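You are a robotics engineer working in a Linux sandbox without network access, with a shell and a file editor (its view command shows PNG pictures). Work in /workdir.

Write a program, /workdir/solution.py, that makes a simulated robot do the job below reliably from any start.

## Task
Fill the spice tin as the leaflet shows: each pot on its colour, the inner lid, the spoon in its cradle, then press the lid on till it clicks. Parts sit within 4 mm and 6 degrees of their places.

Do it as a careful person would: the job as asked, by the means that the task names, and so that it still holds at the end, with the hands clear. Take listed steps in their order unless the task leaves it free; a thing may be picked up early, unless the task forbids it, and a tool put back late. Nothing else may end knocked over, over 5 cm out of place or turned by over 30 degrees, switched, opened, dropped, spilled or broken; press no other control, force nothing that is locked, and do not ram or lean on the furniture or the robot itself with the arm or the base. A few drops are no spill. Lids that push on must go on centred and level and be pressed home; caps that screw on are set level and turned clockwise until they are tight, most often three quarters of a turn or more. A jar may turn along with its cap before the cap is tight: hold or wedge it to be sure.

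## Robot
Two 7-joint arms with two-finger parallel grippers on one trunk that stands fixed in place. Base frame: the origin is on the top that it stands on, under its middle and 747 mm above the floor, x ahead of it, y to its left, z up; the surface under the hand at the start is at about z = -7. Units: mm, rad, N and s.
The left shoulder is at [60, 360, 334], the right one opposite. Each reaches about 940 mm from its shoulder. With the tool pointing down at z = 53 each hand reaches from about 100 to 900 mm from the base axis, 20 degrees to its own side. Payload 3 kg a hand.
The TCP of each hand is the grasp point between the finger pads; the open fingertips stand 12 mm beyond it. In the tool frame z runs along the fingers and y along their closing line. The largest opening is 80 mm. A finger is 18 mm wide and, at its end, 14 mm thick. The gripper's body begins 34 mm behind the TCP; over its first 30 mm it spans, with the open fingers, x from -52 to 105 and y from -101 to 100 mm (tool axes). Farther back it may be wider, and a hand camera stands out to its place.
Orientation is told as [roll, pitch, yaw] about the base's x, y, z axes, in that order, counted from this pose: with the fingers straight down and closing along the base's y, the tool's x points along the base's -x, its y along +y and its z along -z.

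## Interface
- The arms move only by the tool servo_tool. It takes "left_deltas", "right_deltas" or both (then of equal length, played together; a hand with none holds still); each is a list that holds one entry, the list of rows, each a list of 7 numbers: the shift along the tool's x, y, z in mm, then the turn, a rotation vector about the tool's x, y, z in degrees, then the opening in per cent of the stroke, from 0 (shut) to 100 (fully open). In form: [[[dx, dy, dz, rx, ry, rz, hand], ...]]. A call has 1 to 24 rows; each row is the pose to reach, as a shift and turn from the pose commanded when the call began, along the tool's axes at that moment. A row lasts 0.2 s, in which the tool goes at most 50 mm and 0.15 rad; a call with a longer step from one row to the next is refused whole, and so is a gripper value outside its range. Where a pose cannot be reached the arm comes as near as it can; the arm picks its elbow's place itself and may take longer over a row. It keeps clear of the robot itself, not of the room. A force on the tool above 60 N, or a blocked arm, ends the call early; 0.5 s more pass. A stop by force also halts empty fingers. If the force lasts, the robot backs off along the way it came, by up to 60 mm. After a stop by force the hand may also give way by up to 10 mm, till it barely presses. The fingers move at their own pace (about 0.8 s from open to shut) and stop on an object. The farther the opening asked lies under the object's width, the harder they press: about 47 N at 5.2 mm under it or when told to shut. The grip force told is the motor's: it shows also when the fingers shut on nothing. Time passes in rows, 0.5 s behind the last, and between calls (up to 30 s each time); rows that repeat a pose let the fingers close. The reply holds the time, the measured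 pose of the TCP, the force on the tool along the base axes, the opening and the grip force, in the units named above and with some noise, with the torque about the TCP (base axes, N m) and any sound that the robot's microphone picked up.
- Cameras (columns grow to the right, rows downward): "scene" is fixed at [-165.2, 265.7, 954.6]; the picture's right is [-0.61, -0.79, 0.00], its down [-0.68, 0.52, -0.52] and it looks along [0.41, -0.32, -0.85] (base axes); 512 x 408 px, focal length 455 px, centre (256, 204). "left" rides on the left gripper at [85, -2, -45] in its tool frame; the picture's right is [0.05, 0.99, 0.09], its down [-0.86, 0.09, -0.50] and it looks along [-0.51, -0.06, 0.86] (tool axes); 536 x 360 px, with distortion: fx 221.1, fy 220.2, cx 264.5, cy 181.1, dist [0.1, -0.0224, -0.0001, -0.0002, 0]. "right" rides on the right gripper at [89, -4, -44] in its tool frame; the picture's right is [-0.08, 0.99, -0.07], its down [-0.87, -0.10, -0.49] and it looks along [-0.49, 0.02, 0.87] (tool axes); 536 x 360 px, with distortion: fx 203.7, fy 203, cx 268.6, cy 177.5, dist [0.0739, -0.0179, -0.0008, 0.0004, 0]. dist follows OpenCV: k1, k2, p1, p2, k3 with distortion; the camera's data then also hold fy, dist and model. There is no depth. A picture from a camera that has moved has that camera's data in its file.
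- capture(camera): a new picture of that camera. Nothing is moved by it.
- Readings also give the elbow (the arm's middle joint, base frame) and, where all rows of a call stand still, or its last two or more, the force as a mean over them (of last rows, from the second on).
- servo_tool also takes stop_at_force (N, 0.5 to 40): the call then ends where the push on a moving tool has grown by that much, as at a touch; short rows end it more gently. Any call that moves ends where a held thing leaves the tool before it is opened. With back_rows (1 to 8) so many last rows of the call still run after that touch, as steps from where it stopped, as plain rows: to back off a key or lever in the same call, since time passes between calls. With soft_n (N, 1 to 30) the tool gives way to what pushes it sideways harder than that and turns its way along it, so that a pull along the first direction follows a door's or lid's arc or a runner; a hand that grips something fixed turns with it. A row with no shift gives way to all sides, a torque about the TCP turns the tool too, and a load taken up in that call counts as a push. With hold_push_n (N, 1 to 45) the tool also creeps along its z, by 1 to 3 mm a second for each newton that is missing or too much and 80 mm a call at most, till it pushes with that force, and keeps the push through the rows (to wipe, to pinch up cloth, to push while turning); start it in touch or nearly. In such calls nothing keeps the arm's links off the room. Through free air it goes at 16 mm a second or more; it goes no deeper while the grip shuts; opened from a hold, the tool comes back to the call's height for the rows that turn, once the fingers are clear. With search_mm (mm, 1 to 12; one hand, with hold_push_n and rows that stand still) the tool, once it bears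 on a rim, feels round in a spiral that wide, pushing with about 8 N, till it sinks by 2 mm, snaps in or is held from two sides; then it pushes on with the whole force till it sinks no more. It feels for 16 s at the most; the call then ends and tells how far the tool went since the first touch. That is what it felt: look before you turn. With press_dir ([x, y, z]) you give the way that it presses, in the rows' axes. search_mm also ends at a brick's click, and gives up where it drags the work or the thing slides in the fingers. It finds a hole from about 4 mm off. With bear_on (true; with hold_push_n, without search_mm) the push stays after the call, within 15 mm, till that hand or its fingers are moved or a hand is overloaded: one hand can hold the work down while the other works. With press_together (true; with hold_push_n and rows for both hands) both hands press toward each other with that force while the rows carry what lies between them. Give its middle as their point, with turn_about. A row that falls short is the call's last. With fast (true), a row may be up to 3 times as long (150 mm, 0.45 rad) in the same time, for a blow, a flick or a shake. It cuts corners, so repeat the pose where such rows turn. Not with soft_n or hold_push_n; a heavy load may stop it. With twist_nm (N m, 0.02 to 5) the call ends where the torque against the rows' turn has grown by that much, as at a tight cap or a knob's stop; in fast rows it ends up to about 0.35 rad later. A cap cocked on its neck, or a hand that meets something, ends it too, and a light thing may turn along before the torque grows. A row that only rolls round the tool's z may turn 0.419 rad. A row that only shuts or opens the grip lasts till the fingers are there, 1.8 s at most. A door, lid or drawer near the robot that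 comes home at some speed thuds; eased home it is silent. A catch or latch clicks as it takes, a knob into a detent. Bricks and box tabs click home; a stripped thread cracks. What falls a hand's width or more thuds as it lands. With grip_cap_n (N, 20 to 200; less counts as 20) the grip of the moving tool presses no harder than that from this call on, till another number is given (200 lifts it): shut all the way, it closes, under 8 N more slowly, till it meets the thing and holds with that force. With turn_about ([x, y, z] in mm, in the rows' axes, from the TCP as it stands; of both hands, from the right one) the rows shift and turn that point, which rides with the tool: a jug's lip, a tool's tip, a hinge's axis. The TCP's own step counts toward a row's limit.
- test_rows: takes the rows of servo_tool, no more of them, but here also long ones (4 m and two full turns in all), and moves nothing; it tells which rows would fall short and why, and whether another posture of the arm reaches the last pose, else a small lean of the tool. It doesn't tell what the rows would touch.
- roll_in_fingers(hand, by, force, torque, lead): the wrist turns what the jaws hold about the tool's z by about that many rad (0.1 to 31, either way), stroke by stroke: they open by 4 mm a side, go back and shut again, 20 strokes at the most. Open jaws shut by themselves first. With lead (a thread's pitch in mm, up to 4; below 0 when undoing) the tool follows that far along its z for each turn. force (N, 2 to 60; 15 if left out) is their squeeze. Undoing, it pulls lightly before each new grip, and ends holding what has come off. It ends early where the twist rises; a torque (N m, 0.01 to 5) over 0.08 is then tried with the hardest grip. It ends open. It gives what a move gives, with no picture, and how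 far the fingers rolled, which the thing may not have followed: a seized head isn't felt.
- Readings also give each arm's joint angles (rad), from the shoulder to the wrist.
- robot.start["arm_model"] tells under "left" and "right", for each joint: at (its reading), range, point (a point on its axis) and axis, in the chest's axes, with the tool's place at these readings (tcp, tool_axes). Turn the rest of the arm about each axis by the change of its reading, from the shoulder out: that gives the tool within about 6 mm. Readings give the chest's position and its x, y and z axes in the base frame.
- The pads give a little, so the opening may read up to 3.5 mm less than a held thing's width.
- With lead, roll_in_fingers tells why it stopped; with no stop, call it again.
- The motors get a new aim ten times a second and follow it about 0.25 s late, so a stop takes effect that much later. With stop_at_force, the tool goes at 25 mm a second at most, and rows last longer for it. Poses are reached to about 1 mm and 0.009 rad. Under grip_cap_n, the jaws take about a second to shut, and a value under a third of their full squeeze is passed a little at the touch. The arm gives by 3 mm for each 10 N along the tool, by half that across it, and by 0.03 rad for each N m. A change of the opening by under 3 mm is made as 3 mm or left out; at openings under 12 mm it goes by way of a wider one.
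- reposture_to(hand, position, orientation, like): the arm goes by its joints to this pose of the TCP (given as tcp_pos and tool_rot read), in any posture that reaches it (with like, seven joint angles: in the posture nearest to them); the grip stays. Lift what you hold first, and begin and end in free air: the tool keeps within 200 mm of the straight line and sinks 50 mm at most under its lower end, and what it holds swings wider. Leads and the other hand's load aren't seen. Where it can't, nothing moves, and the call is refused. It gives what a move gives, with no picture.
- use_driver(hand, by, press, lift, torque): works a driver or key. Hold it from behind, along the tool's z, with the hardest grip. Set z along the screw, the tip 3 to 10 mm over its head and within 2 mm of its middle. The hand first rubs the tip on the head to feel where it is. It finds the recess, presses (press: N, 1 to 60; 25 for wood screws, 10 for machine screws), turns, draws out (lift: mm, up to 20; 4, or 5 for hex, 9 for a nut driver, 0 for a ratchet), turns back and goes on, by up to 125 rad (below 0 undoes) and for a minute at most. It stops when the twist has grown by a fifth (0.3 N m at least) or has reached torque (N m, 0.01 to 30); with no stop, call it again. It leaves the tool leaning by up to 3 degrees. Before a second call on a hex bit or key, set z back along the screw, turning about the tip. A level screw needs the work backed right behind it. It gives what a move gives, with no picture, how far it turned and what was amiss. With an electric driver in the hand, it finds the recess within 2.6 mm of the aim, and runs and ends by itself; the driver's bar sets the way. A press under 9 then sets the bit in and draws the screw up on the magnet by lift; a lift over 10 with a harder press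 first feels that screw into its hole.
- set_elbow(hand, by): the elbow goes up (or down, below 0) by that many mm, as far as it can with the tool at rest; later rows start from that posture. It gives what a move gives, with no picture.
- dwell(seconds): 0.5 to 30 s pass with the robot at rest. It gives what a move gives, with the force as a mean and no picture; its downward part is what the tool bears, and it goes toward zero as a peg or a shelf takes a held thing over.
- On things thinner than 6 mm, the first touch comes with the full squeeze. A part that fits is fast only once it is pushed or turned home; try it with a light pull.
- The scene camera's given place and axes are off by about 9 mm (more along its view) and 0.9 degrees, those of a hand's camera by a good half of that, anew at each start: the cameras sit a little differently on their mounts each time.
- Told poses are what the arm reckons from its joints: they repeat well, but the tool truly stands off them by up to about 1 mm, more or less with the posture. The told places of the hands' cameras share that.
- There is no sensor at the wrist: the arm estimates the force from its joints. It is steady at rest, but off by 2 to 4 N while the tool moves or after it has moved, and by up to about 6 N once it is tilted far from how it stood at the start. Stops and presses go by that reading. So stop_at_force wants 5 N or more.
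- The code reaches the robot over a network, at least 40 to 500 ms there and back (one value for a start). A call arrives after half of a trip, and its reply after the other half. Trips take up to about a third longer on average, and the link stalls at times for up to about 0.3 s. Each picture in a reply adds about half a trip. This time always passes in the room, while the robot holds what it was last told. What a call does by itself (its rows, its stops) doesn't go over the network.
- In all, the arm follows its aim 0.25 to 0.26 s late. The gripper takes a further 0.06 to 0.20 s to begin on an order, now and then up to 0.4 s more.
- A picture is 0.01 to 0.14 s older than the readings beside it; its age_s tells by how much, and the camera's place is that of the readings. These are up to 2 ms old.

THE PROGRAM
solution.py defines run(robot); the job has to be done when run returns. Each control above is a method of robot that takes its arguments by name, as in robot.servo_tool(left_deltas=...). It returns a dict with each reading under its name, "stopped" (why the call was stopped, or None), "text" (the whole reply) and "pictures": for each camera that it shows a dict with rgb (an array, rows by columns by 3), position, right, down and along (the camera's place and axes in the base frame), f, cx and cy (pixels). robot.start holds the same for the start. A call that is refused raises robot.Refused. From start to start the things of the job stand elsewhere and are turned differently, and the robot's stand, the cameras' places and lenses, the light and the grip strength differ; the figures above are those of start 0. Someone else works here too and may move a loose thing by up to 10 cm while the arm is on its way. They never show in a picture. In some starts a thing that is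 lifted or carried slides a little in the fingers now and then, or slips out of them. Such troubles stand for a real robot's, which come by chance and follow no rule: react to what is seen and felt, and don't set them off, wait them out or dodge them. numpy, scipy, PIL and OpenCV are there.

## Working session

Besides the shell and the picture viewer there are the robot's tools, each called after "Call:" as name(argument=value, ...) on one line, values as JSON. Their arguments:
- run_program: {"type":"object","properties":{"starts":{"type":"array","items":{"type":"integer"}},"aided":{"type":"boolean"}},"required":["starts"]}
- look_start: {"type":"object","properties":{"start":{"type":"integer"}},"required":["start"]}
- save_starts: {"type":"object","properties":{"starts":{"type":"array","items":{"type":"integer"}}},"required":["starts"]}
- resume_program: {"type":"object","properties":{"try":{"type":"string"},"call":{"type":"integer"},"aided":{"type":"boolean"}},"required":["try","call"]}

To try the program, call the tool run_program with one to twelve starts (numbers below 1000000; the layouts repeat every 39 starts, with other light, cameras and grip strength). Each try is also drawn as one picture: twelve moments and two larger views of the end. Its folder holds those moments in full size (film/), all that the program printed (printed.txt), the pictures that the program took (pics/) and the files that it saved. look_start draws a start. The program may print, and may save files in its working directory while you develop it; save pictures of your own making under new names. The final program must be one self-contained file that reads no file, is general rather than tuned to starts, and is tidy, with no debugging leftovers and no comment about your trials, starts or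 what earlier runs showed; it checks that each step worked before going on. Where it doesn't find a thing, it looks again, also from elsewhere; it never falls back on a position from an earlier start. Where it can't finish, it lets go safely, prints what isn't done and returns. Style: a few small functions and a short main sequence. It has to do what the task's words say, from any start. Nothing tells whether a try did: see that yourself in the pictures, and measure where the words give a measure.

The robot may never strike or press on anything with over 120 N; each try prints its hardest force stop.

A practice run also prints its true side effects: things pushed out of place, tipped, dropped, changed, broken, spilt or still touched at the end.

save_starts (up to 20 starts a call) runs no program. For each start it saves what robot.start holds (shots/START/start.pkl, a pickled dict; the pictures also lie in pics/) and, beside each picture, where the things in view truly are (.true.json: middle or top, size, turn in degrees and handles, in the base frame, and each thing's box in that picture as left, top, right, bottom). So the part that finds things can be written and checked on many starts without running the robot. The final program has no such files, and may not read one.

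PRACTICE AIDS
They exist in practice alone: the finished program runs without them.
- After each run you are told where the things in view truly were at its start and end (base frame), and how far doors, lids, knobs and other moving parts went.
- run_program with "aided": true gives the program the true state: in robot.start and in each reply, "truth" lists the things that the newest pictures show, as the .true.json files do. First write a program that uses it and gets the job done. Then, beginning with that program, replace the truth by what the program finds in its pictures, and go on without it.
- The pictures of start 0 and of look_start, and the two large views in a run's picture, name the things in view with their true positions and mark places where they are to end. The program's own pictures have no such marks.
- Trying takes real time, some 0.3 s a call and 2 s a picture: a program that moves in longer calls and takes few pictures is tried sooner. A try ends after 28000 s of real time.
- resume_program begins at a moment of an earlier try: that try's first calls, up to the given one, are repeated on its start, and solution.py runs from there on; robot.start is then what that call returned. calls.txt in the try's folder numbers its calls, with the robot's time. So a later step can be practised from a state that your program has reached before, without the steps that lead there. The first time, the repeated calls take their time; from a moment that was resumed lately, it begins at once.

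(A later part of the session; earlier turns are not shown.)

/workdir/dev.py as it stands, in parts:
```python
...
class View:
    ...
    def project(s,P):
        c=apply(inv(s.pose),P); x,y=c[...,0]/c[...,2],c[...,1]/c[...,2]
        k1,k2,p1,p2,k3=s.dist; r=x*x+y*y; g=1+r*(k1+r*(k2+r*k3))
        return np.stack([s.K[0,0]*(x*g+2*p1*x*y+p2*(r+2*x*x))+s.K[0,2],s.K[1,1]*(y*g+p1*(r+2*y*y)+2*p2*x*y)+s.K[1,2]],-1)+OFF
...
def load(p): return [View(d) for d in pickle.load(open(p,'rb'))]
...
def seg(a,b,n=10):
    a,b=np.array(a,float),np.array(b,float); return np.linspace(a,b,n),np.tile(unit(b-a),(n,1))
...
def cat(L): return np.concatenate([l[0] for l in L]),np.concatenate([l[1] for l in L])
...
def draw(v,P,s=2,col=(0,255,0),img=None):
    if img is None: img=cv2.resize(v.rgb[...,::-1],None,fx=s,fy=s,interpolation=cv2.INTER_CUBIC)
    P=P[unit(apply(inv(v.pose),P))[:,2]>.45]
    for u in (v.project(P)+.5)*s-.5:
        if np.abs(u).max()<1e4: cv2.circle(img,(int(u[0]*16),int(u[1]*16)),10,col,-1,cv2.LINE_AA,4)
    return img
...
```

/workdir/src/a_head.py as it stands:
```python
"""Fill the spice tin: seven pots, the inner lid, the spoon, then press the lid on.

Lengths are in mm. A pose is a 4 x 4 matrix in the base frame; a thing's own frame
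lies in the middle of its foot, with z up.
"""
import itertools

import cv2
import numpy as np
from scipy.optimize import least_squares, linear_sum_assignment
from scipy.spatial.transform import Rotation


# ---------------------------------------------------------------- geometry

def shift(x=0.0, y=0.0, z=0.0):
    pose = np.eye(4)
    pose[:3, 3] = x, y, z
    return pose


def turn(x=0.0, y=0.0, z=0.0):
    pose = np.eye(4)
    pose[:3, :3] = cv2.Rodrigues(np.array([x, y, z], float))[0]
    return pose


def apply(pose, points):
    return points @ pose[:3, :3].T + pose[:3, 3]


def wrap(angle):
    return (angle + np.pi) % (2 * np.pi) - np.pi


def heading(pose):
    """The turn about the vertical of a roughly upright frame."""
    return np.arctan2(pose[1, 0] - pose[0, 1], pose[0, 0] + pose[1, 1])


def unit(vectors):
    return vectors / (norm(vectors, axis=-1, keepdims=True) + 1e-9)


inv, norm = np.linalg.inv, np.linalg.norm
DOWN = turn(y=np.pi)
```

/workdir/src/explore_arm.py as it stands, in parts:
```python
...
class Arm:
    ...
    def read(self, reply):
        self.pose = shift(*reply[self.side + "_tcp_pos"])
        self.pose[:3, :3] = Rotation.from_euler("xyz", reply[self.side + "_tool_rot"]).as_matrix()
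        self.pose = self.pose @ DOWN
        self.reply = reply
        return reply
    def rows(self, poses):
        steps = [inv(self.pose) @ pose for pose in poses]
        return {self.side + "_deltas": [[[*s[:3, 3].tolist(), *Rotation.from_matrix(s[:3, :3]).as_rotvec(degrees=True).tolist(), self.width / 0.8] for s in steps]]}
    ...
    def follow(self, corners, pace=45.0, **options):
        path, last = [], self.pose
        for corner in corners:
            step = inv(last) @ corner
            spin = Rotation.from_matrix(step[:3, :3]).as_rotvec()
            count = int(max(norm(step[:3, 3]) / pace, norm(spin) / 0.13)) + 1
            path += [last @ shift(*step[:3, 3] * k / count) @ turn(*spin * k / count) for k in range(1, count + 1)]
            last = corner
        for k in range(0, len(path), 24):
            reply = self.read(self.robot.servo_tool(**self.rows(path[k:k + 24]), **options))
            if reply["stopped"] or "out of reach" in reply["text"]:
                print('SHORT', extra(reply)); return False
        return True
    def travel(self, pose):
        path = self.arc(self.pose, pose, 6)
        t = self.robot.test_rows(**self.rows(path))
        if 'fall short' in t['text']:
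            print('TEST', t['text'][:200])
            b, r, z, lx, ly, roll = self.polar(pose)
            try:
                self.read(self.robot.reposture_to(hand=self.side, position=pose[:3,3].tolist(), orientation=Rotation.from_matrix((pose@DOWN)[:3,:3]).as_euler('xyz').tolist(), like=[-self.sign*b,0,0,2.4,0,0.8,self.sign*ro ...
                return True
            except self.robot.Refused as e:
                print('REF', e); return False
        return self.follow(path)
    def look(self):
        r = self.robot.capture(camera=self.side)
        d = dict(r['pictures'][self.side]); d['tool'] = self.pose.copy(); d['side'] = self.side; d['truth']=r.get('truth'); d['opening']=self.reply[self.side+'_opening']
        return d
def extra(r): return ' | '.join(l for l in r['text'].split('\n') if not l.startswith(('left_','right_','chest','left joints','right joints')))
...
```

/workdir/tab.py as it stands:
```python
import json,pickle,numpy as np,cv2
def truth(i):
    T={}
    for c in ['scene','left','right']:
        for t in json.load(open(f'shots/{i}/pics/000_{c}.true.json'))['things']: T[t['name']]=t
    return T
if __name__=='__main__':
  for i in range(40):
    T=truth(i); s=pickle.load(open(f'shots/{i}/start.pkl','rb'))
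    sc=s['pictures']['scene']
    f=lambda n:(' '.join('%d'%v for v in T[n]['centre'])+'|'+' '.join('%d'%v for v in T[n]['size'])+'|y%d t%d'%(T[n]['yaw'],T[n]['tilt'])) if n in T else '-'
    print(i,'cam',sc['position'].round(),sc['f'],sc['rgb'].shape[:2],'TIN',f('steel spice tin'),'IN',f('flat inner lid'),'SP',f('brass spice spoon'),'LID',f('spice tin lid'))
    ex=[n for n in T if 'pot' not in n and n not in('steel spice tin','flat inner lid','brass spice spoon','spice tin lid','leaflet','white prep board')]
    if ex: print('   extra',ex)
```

View /workdir/tmp/a.png

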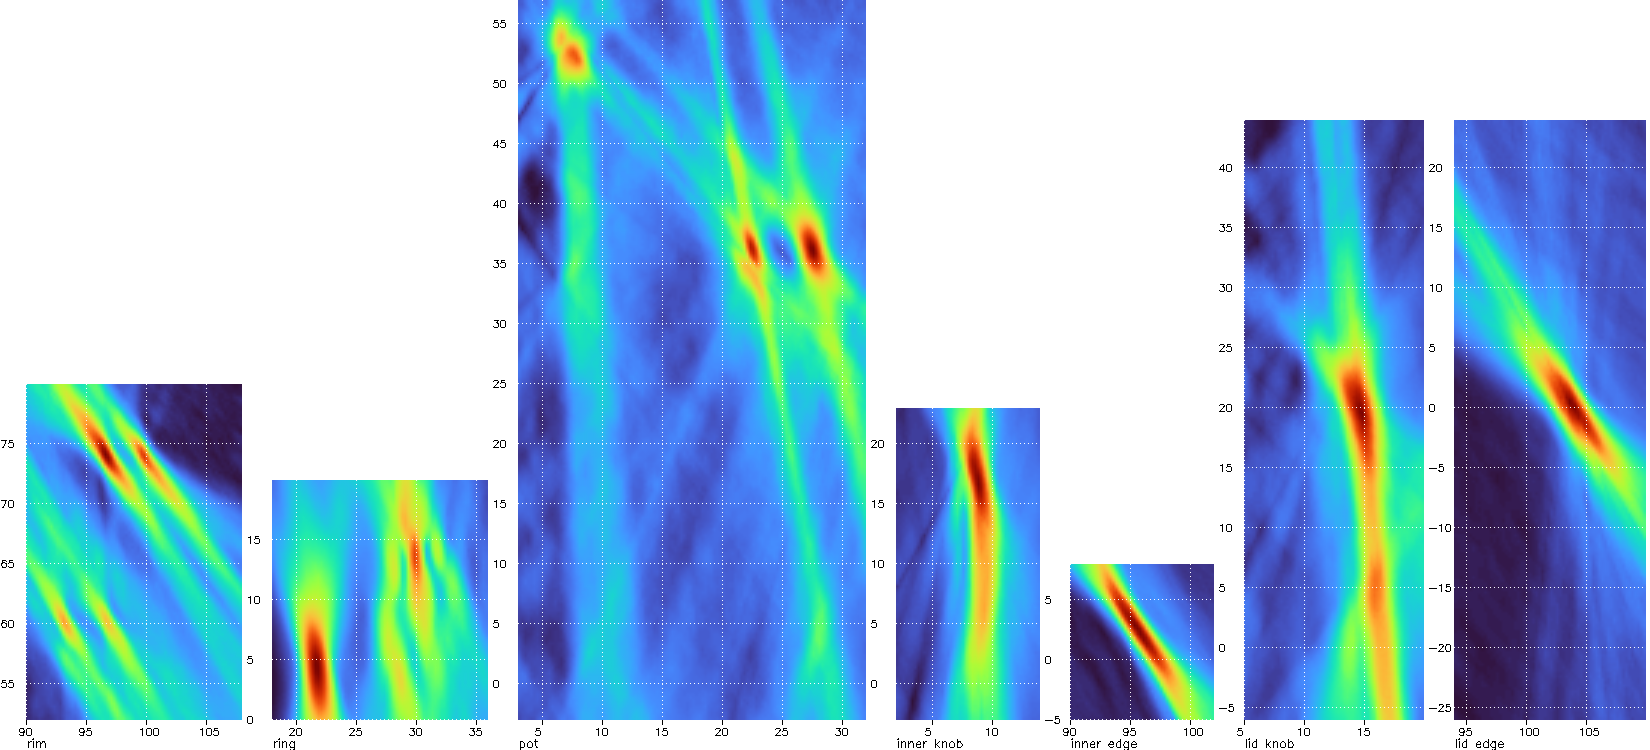

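View /workdir/tmp/b.png

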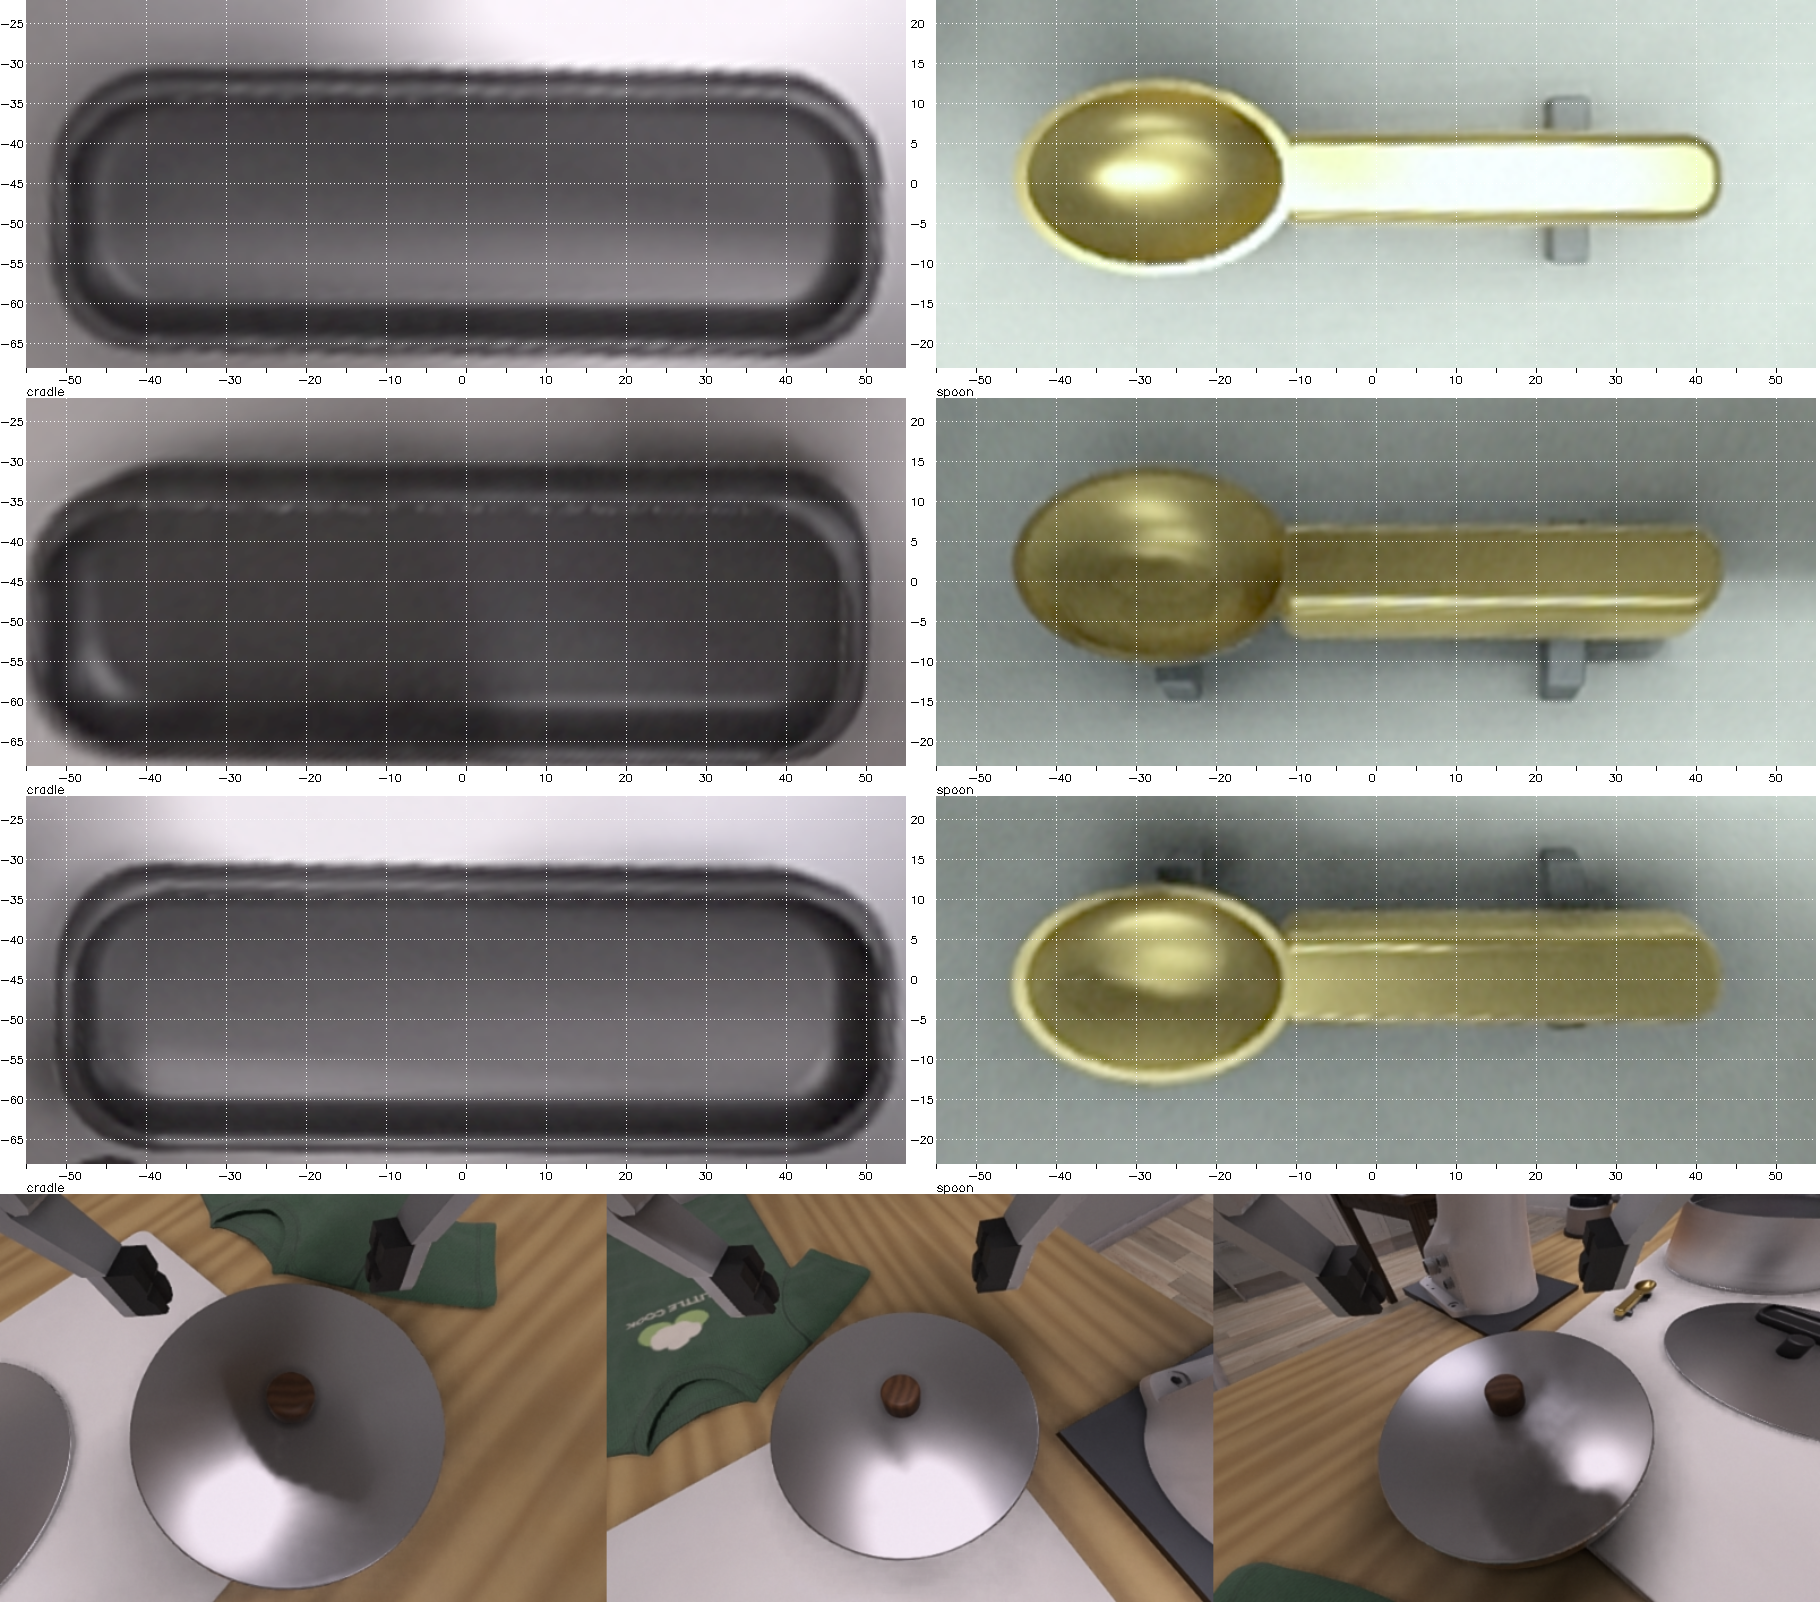

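```bash
cd /workdir && cat > src/exp_common.py <<'E'
LOG=open('log.txt','w')
def log(*a): print(*a,file=LOG,flush=True)
np.set_printoptions(precision=2,suppress=True,linewidth=200)
def tr(a,name):
    for cam in (a.side,'scene'):
        for t in a.robot.capture(camera=cam)['truth']:
            if name in t['name']: return t
def st(t): return (t['centre'],t['yaw'],t['tilt'],t['foot_top_z']) if t else None
def grip(a,w,n=4,**k):
    a.width=w; a.read(a.robot.servo_tool(**a.rows([a.pose]*n),**k)); return a.reply[a.side+'_opening'],a.reply[a.side+'_grip_force']
def state(a): return a.pose[:3,3],a.reply[a.side+'_force'],a.reply[a.side+'_opening'],extra(a.reply)
def park(a): a.travel(shift(200,a.sign*780,330)@turn(z=a.sign*1.2)@DOWN)
def up(P,z): Q=P.copy(); Q[2,3]=z; return Q
E
cat src/a_head.py src/explore_arm.py src/exp_common.py | sed "s/print('SHORT', extra(reply)); //; s/print('TEST'/log('TEST'/; s/print('REF'/log('REF'/" > solution.py; cat >> solution.py <<'E'
def run(robot):
    L, R = Arm(robot,'left'), Arm(robot,'right'); s=1.08; z0=4.6; out=[]
    R.follow([up(R.pose,330)]); park(R); a=L
    def shot(tag): v=a.look(); v['tag']=tag; out.append(v)
    tin=shift(331.4,-81.7,z0)@turn(z=-1.529)
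    for lean in (0,6,12,20,30):
        t=tr(a,'orange'); th=np.radians(lean)
        G=shift(*t['centre'][:2],z0+36.2*s+1.5+10*np.cos(th)+9*np.sin(th))@turn(y=th)@DOWN@shift(3*np.tan(th)*0,0,0)
        a.width=32; a.travel(up(G,150)); a.follow([up(G,90)]); a.follow([G],stop_at_force=10); log('lean',lean,state(a)); log(grip(a,0))
        a.follow([up(G,100)]); log('  lifted',st(tr(a,'orange')),state(a)); shot('held')
        a.follow([G],stop_at_force=8); grip(a,32); a.follow([up(G,150)]); log('  down',st(tr(a,'orange')))
    for name,ang,off in (('purple',None,0),('red',120,1),('orange',0,2),('black',240,3),('blue',300,0)):
        t=tr(a,name); G=shift(*t['centre'][:2],t['foot_top_z'][0]+36.2*s+11.5)@DOWN
        a.width=32; a.travel(up(G,160)); a.follow([up(G,90)]); a.follow([G],stop_at_force=10); log(name,grip(a,0)); a.follow([up(G,160)])
        c=tin[:3,3] if ang is None else apply(tin,68.5*np.array([np.cos(np.radians(ang)),np.sin(np.radians(ang)),0]))
        yaw=0 if ang is None else wrap(2*(np.radians(ang)-1.529+.8))/2-.8
        P=shift(c[0]+off,c[1],z0+40.2*s+11.5)@turn(z=yaw)@DOWN
        a.travel(up(P,160)); shot('above'); a.follow([shift(z=20)@P]); a.follow([shift(z=16)@P]); log('  pre',a.pose[:3,3]-P[:3,3]); shot('pre'); a.follow([shift(z=-4)@P],pace=2,stop_at_force=8); log('  ',a.pose[:3,3]-P[:3,3],state(a))
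        grip(a,26); a.follow([up(P,160)]); log('  placed',c,st(tr(a,name)),st(tr(a,'steel'))); shot('after')
    park(L); a=R
    a.travel(shift(450,-300,200)@DOWN)
    t=tr(a,'inner'); log(st(t)); g=turn(z=np.radians(-163-10))@shift(z=3*s+13)@DOWN; G=shift(*t['centre'][:2],z0)@turn(z=np.radians(t['yaw']))@g
    a.width=32; a.travel(up(G,130)); a.follow([up(G,60)]); a.follow([G],stop_at_force=10); log('inner',state(a),grip(a,0)); a.follow([up(G,130)]); log(st(tr(a,'inner')))
    P=tin@shift(z=60*s)@g; a.travel(up(P,140)); shot('above'); a.follow([shift(z=24)@P]); a.follow([shift(z=20)@P]); shot('pre'); log('  pre',a.pose[:3,3]-P[:3,3],st(tr(a,'inner'))); a.follow([shift(z=-4)@P],pace=2,stop_at_force=8); log('  ',a.pose[:3,3]-P[:3,3],state(a))
    grip(a,32); a.follow([up(P,200)]); log('  placed',st(tr(a,'inner')),st(tr(a,'steel'))); shot('after')
    park(R); a=L
    a.width=30; a.travel(shift(260,-284,200)@turn(z=-1.57)@DOWN)
    t=tr(a,'spoon'); g=shift(3,0,13)@DOWN; G=shift(*t['centre'][:2],t['foot_top_z'][0])@turn(z=np.radians(t['yaw']))@g
    a.follow([up(G,60)]); a.follow([G],stop_at_force=10); log('spoon',state(a),grip(a,0)); a.follow([up(G,130)]); log(st(tr(a,'spoon')),state(a))
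    P=tin@shift(0,-48*s,64*s)@g; a.travel(up(P,130)); shot('above'); a.follow([shift(z=16)@P]); shot('pre'); a.follow([shift(z=-6)@P],pace=2,stop_at_force=6); log('  ',a.pose[:3,3]-P[:3,3],state(a),st(tr(a,'spoon'))); shot('touch')
    grip(a,24); a.follow([up(P,200)]); log('  placed',st(tr(a,'spoon')),st(tr(a,'inner'))); shot('after')
    park(L); a=R
    a.width=55; g=shift(z=22*s+14)@turn(z=-.7)@DOWN; G=shift(268.2,-535.7,24.7)@turn(.0656,-.0452)@shift(z=-22*s)@g
    a.travel(up(G,160)); a.follow([up(G,80)]); a.follow([G],stop_at_force=10); log('lid',state(a),grip(a,0),a.reply['right_joint angles']); a.follow([up(G,160)]); log(st(tr(a,'tin lid')),state(a))
    P=tin@shift(z=60*s)@g; a.travel(up(P,170)); shot('above'); a.follow([shift(z=24)@P]); a.follow([shift(z=20)@P]); shot('pre'); log('  pre',a.pose[:3,3]-P[:3,3],st(tr(a,'tin lid')))
    for f in (8,15,25,40):
        a.follow([shift(z=-22)@P],pace=2,stop_at_force=f); log('  ',f,a.pose[:3,3]-P[:3,3],state(a),st(tr(a,'tin lid')))
        if 'click' in a.reply['text']: log({k:v for k,v in a.reply.items() if not k.startswith(('left','right','truth','text'))}); break
    a.follow([shift(z=2)@a.pose]); grip(a,55); a.follow([up(P,200)]); log('  placed',st(tr(a,'tin lid')),st(tr(a,'steel'))); shot('after')
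    pickle.dump(out,open('shots.pkl','wb'))
E
```

```text
(no output)
```

Call:
run_program(starts=[0], aided=true)

```text
start 0: the program ran to its end; ended at 286 s after 243 calls; force stops 0; side effects: spice inner is still touched; picture: runs/007_start0/film.png
truly, at the start (base frame, mm): yellow spice pot middle [266.0, 57.0, 33.0], turned -82.0 degrees; red spice pot middle [343.0, 222.0, 33.0], turned 108.0 degrees; green spice pot middle [206.0, 200.0, 33.0], turned -145.0 degrees; black spice pot middle [373.0, 127.0, 33.0], turned 120.0 degrees; blue spice pot middle [491.0, 21.0, 33.0], turned -176.0 degrees; orange spice pot middle [469.0, 185.0, 33.0], turned 12.0 degrees; purple spice pot middle [372.0, 312.0, 22.0], turned 144.0 degrees; flat inner lid middle [421.0, -303.0, 14.0], turned 163.0 degrees; brass spice spoon middle [260.0, -284.0, 16.0], turned -88.0 degrees; spice tin lid middle [268.0, -535.0, 25.0], turned 90.0 degrees; leaflet middle [654.0, -156.0, 126.0], turned -88.0 degrees; white prep board middle [362.0, -157.0, 2.0], turned -88.0 degrees; steel spice tin middle [331.0, -82.0, 44.0], turned -88.0 degrees
truly, at the end (base frame, mm): yellow spice pot middle [266.0, 57.0, 33.0], turned -82.0 degrees; green spice pot middle [206.0, 200.0, 33.0], turned -145.0 degrees; orange spice pot middle [472.0, 152.0, 33.0], turned -1.0 degrees; purple spice pot middle [595.0, 88.0, 22.0], turned -96.0 degrees; flat inner lid middle [151.0, 795.0, 320.0], turned 68.0 degrees; brass spice spoon middle [260.0, -284.0, 16.0], turned -88.0 degrees; spice tin lid middle [331.0, -81.0, 97.0], turned 3.0 degrees; steel spice tin middle [331.0, -81.0, 44.0], turned -88.0 degrees; white prep board middle [362.0, -157.0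, 2.0], turned -88.0 degrees; leaflet middle [654.0, -156.0, 126.0], turned -88.0 degrees
```

```bash
cd /workdir; cat $(ls -d runs/*_start0 | tail -1)/log.txt | sed 's/array//g; s/(the readings are from after the stop)//; s/the commanded pose is now the measured one/CMD=MEAS/' | cut -c1-420
```

```text
lean 0 (([469. , 186. ,  55.5]), [-1.8, 1.3, 3.5], 31.7, 'clock: 11.4')
(17.1, 47.1)
  lifted ([469.0, 184.0, 77.0], 15.0, 0, [48.0, 106.0]) (([469. , 184.8,  99.7]), [-1.2, 1.8, 1.3], 17.1, 'clock: 13.9')
  down ([469.0, 190.0, 33.0], 15.0, 0, [5.0, 62.0])
lean 6 (([469.2, 190.7,  56.8]), [-1.9, 0.6, 0.9], 32.1, 'clock: 25.1')
(16.5, 46.6)
  lifted ([469.0, 189.0, 77.0], 14.0, 0, [48.0, 106.0]) (([468.2, 189.8, 100.5]), [-1.5, 0.5, 2.5], 16.4, 'clock: 27.9')
  down ([470.0, 189.0, 33.0], 14.0, 0, [5.0, 62.0])
lean 12 (([470.1, 189.5,  57. ]), [-1.6, 2.4, 2.2], 32.5, 'clock: 39.6')
(16.4, 46.8)
  lifted ([470.0, 188.0, 76.0], 12.0, 0, [47.0, 104.0]) (([469.7, 189.2,  99.9]), [-1.1, 1.5, 0.5], 16.4, 'clock: 42.3')
  down ([470.0, 191.0, 33.0], 13.0, 0, [5.0, 62.0])
lean 20 (([470.3, 190.7,  58.2]), [-1.1, 0.9, 1.1], 32.5, 'clock: 53.6')
(16.4, 46.9)
  lifted ([471.0, 189.0, 74.0], 12.0, 0, [46.0, 103.0]) (([470.3, 190. ,  99.3]), [-0.9, 2.4, -0.4], 16.4, 'clock: 56.1')
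  down ([471.0, 191.0, 33.0], 13.0, 0, [5.0, 62.0])
lean 30 (([470.8, 190.9,  58.5]), [-3.3, 1.5, 2.1], 32.5, 'clock: 67.1')
(16.4, 47.0)
  lifted ([471.0, 190.0, 74.0], 12.0, 0, [45.0, 102.0]) (([470.4, 191.1,  98.8]), [-1.2, -0.1, -1.7], 16.4, 'clock: 69.6')
  down ([472.0, 189.0, 33.0], 12.0, 0, [5.0, 62.0])
purple (17.1, 47.0)
  pre [ 1.    0.1  16.08]
   [ 0.1   0.3  -4.32] (([331.5, -81.4,  55.2]), [-1.9, 0.8, 1.5], 0.0, 'clock: 92.6')
  placed [331.4 -81.7   4.6] ([595.0, 88.0, 22.0], -96.0, 0, [-7.0, 50.0]) ([331.0, -82.0, 44.0], -88.0, 0, [5.0, 84.0])
red (17.2, 47.3)
  pre [-0.24  0.1  15.38]
   [ 0.76 -0.8   0.78] (([391. , -45.8,  60.3]), [-0.6, 0.2, 1.6], 17.2, "clock: 113.9 | stopped in row 10 (left hand): the force on the tool changed by as much as was asked; the commanded pose now lies on the row's line, as far along as the tool got")
  placed [389.24 -45.     4.6 ] ([390.0, -46.0, 37.0], 140.0, 0, [9.0, 66.0]) ([331.0, -82.0, 44.0], -88.0, 0, [5.0, 84.0])
orange (17.1, 47.2)
  pre [ 0.44  0.24 15.48]
   [-0.56 -0.06 -3.62] (([ 335.7, -150.2,   55.9]), [-2.0, 0.3, 0.8], 0.0, 'clock: 133.6')
  placed [ 334.26 -150.14    4.6 ] ([472.0, 152.0, 33.0], -1.0, 0, [5.0, 62.0]) ([331.0, -82.0, 44.0], -88.0, 0, [5.0, 84.0])
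black (16.9, 47.3)
  pre [-0.1  -0.54 15.88]
   [-0.2  -0.24  9.28] (([273.5, -50.2,  68.8]), [0.5, -1.3, 1.6], 16.9, "clock: 152.9 | stopped in row 6 (left hand): the force on the tool changed by as much as was asked; the commanded pose now lies on the row's line, as far along as the tool got")
  placed [270.7  -49.96   4.6 ] ([271.0, -51.0, 37.0], 95.0, 0, [9.0, 66.0]) ([331.0, -83.0, 44.0], -88.0, 0, [5.0, 84.0])
blue (17.3, 46.8)
  pre [ 0.04  0.2  16.48]
   [ 0.24 -0.5   0.68] (([ 273.8, -118.9,   60.2]), [1.6, -0.5, -0.3], 17.3, "clock: 172.3 | stopped in row 11 (left hand): the force on the tool changed by as much as was asked; the commanded pose now lies on the row's line, as far along as the tool got")
  placed [ 273.56 -118.4     4.6 ] ([272.0, -119.0, 37.0], -147.0, 0, [9.0, 66.0]) ([331.0, -83.0, 44.0], -88.0, 0, [5.0, 84.0])
([421.0, -303.0, 14.0], 163.0, 0, [5.0, 24.0])
inner (([ 421.7, -303.2,   20.8]), [0.4, 0.8, 2.2], 31.9, 'clock: 194.8') (18.7, 46.7)
([420.0, -303.0, 123.0], 163.0, 0, [113.0, 133.0])
  pre [-0.8   0.5  19.96] ([331.0, -81.0, 99.0], -88.0, 0, [88.0, 110.0])
   [ 0.6   0.4  -0.14] (([332. , -81.3,  85.5]), [1.2, 2.0, 0.8], 18.7, "clock: 207.9 | stopped in row 12 (right hand): the force on the tool changed by as much as was asked; the commanded pose now lies on the row's line, as far along as the tool got")
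  placed ([332.0, -82.0, 79.0], -88.0, 0, [69.0, 89.0]) ([331.0, -83.0, 44.0], -88.0, 0, [5.0, 84.0])
TEST left hand would fall short: row 6 (row 6: the arm would meet the other arm; short by 22.0 mm and 0.035 rad; no clear posture reaches the last pose from here; it does with the tool turned by [0.0, 0.26
REF it found no way there; nothing moved
spoon (([216.1, 499.9, 260.9]), [0.4, 0.8, 2.0], 30.2, 'clock: 223.7 | left hand out of reach, approached as far as the arm can: row 1 (row 1: joint 2, 4 at its end (1 is at the shoulder); short by 41.0 mm and 0.105 rad)') (0.0, 33.7)
([260.0, -284.0, 16.0], -88.0, 0, [11.0, 20.0]) (([217. , 497.6, 260.5]), [1.3, -0.1, 1.8], 0.0, 'clock: 226.3 | left hand out of reach, approached as far as the arm can: row 1 (row 1: joint 2, 4 at its end (1 is at the shoulder); short by 42.0 mm and 0.105 rad)')
TEST left hand would fall short: row 3, 4, 5, 6 (row 3: the arm would meet the robot's body; short by 65.0 mm and 0.192 rad; another posture of the arm reaches the last pose)
   [ 0.37 -0.54  1.18] (([280.1, -87.4,  87.9]), [-1.3, 1.3, 2.9], 0.0, "clock: 236.4 | stopped in row 10 (left hand): the force on the tool changed by as much as was asked; the commanded pose now lies on the row's line, as far along as the tool got") ([260.0, -284.0, 16.0], -88.0, 0, [11.0, 20.0])
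  placed ([260.0, -284.0, 16.0], -88.0, 0, [11.0, 20.0]) ([331.0, -81.0, 190.0], -89.0, 0, [180.0, 201.0])
lid (([ 267.7, -537. ,   38.3]), [0.4, 1.1, -0.3], 54.7, 'clock: 260.1') (32.3, 47.0) [-2.433, -0.414, 2.079, 2.892, 1.55, 0.431, -1.148]
([267.0, -536.0, 147.0], 91.0, 5, [111.0, 183.0]) (([ 267. , -537. ,  159.8]), [0.2, 1.6, -4.4], 32.3, 'clock: 263.5')
TEST right hand would fall short: row 4, 5, 6 (row 4: the arm would meet the robot's body; short by 18.0 mm and 1.152 rad; another posture of the arm reaches the last pose)
  pre [-0.1   0.1  19.24] ([332.0, -81.0, 114.0], 3.0, 0, [89.0, 138.0])
   8 [-0.2   0.5   4.64] (([331.2, -81.2, 111.8]), [-0.2, 1.4, -3.5], 32.3, "clock: 274.1 | stopped in row 11 (right hand): the force on the tool changed by as much as was asked; the commanded pose now lies on the row's line, as far along as the tool got") ([331.0, -81.0, 99.0], 3.0, 0, [75.0, 122.0])
   15 [-0.2   0.5   4.64] (([331.2, -81.2, 111.8]), [0.4, 1.8, -2.4], 32.3, "clock: 275.9 | stopped in row 4 (right hand): the force on the tool changed by as much as was asked; the commanded pose now lies on the row's line, as far along as the tool got") ([331.0, -81.0, 99.0], 3.0, 0, [75.0, 122.0])
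   25 [-0.6   0.1   3.24] (([330.8, -81.6, 110.4]), [-1.4, 0.1, -3.6], 32.3, "clock: 278.0 | heard: snap | stopped in row 6 (right hand): the force on the tool changed by as much as was asked; the commanded pose now lies on the row's line, as far along as the tool got") ([331.0, -81.0, 97.0], 3.0, 0, [74.0, 121.0])
   40 [0.2  0.6  3.04] (([331.6, -81.1, 110.2]), [0.3, 2.6, -2.4], 32.3, "clock: 280.6 | stopped in row 9 (right hand): the force on the tool changed by as much as was asked; the commanded pose now lies on the row's line, as far along as the tool got") ([332.0, -81.0, 97.0], 3.0, 0, [74.0, 121.0])
  placed ([331.0, -81.0, 97.0], 3.0, 0, [74.0, 121.0]) ([331.0, -81.0, 44.0], -88.0, 0, [5.0, 84.0])
```

```bash
cd /workdir && python3 - <<'E'
from dev import *
tiles=[]
def box(x0,x1,y,z0,z1):
    c=list(itertools.product((x0,x1),(-y,y),(z0,z1)))
    return cat([seg(a,b,14) for a,b in itertools.combinations(c,2) if sum(np.array(a)!=np.array(b))==1])[0]
for i,side in ((3,'left'),(3,'right'),(7,'left'),(10,'left'),(28,'right'),(8,'right'),(16,'left'),(38,'left')):
    s=pickle.load(open(f'shots/{i}/start.pkl','rb')); d=dict(s['pictures']['scene']); d['side']='scene'; d['tool']=shift(*s[side+'_tcp_pos'])@DOWN; v=View(d)
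    k=int(np.clip(round(norm(v.pose[:3,3]-v.tool[:3,3])/d['f']*2),2,7))
    im=draw(v,apply(v.tool,box(-22,22,101,-34,-64)),k); im=draw(v,apply(v.tool,np.array([[0,0,0],[0,0,12],[-52,0,-34],[-52,0,-64],[105,0,-34.],[105,0,-64]])),k,(0,0,255),im)
    u=v.project(apply(v.tool,np.array([30,0,-60.])))*k
    tiles.append(cv2.getRectSubPix(im,(450,420),(float(u[0]),float(u[1]))))
cv2.imwrite('tmp/a.png',np.vstack([np.hstack(tiles[:4]),np.hstack(tiles[4:])]))
from tab import truth
for i in range(39):
    T=truth(i)
    if 'steel spice tin' in T:
        t,l=T['steel spice tin'],T['leaflet']; M=inv(shift(*t['centre'])@turn(z=np.radians(t['yaw']))); L=M@shift(*l['centre'])@turn(z=np.radians(l['yaw']))
        print(i,np.int32(apply(L,np.array([[-210,-96,0],[210,-96,0]]))[:,:2].ravel()),end='; ')
E
```

```text
0 [-124  224  295  224]; 1 [-125  214  294  221]; 2 [-134  224  284  216]; 4 [-133  218  286  218]; 5 [-132  215  287  215]; 6 [-153  220  266  220]; 8 [-128  223  291  216]; 9 [-122  208  297  215]; 10 [-135  219  284  219]; 11 [-150  219  269  219]; 12 [-139  218  280  225]; 13 [-130  218  289  218]; 15 [-118  215  301  222]; 16 [-69 210 350 217]; 18 [-133  217  286  217]; 19 [-131  218  288  218]; 20 [-133  216  286  216]; 21 [-193  207  226  229]; 22 [-136  217  283  217]; 23 [-116  216  302  202]; 24 [-133  218  286  218]; 25 [-152  211  267  226]; 27 [-132  219  287  219]; 29 [-112  216  307  216]; 30 [-119  203  299  218]; 31 [-131  215  288  215]; 33 [-136  218  283  218]; 34 [-138  224  281  224]; 35 [-146  209  273  224]; 37 [-35 206 384 214]; 38 [-127  217  292  217]; 
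```

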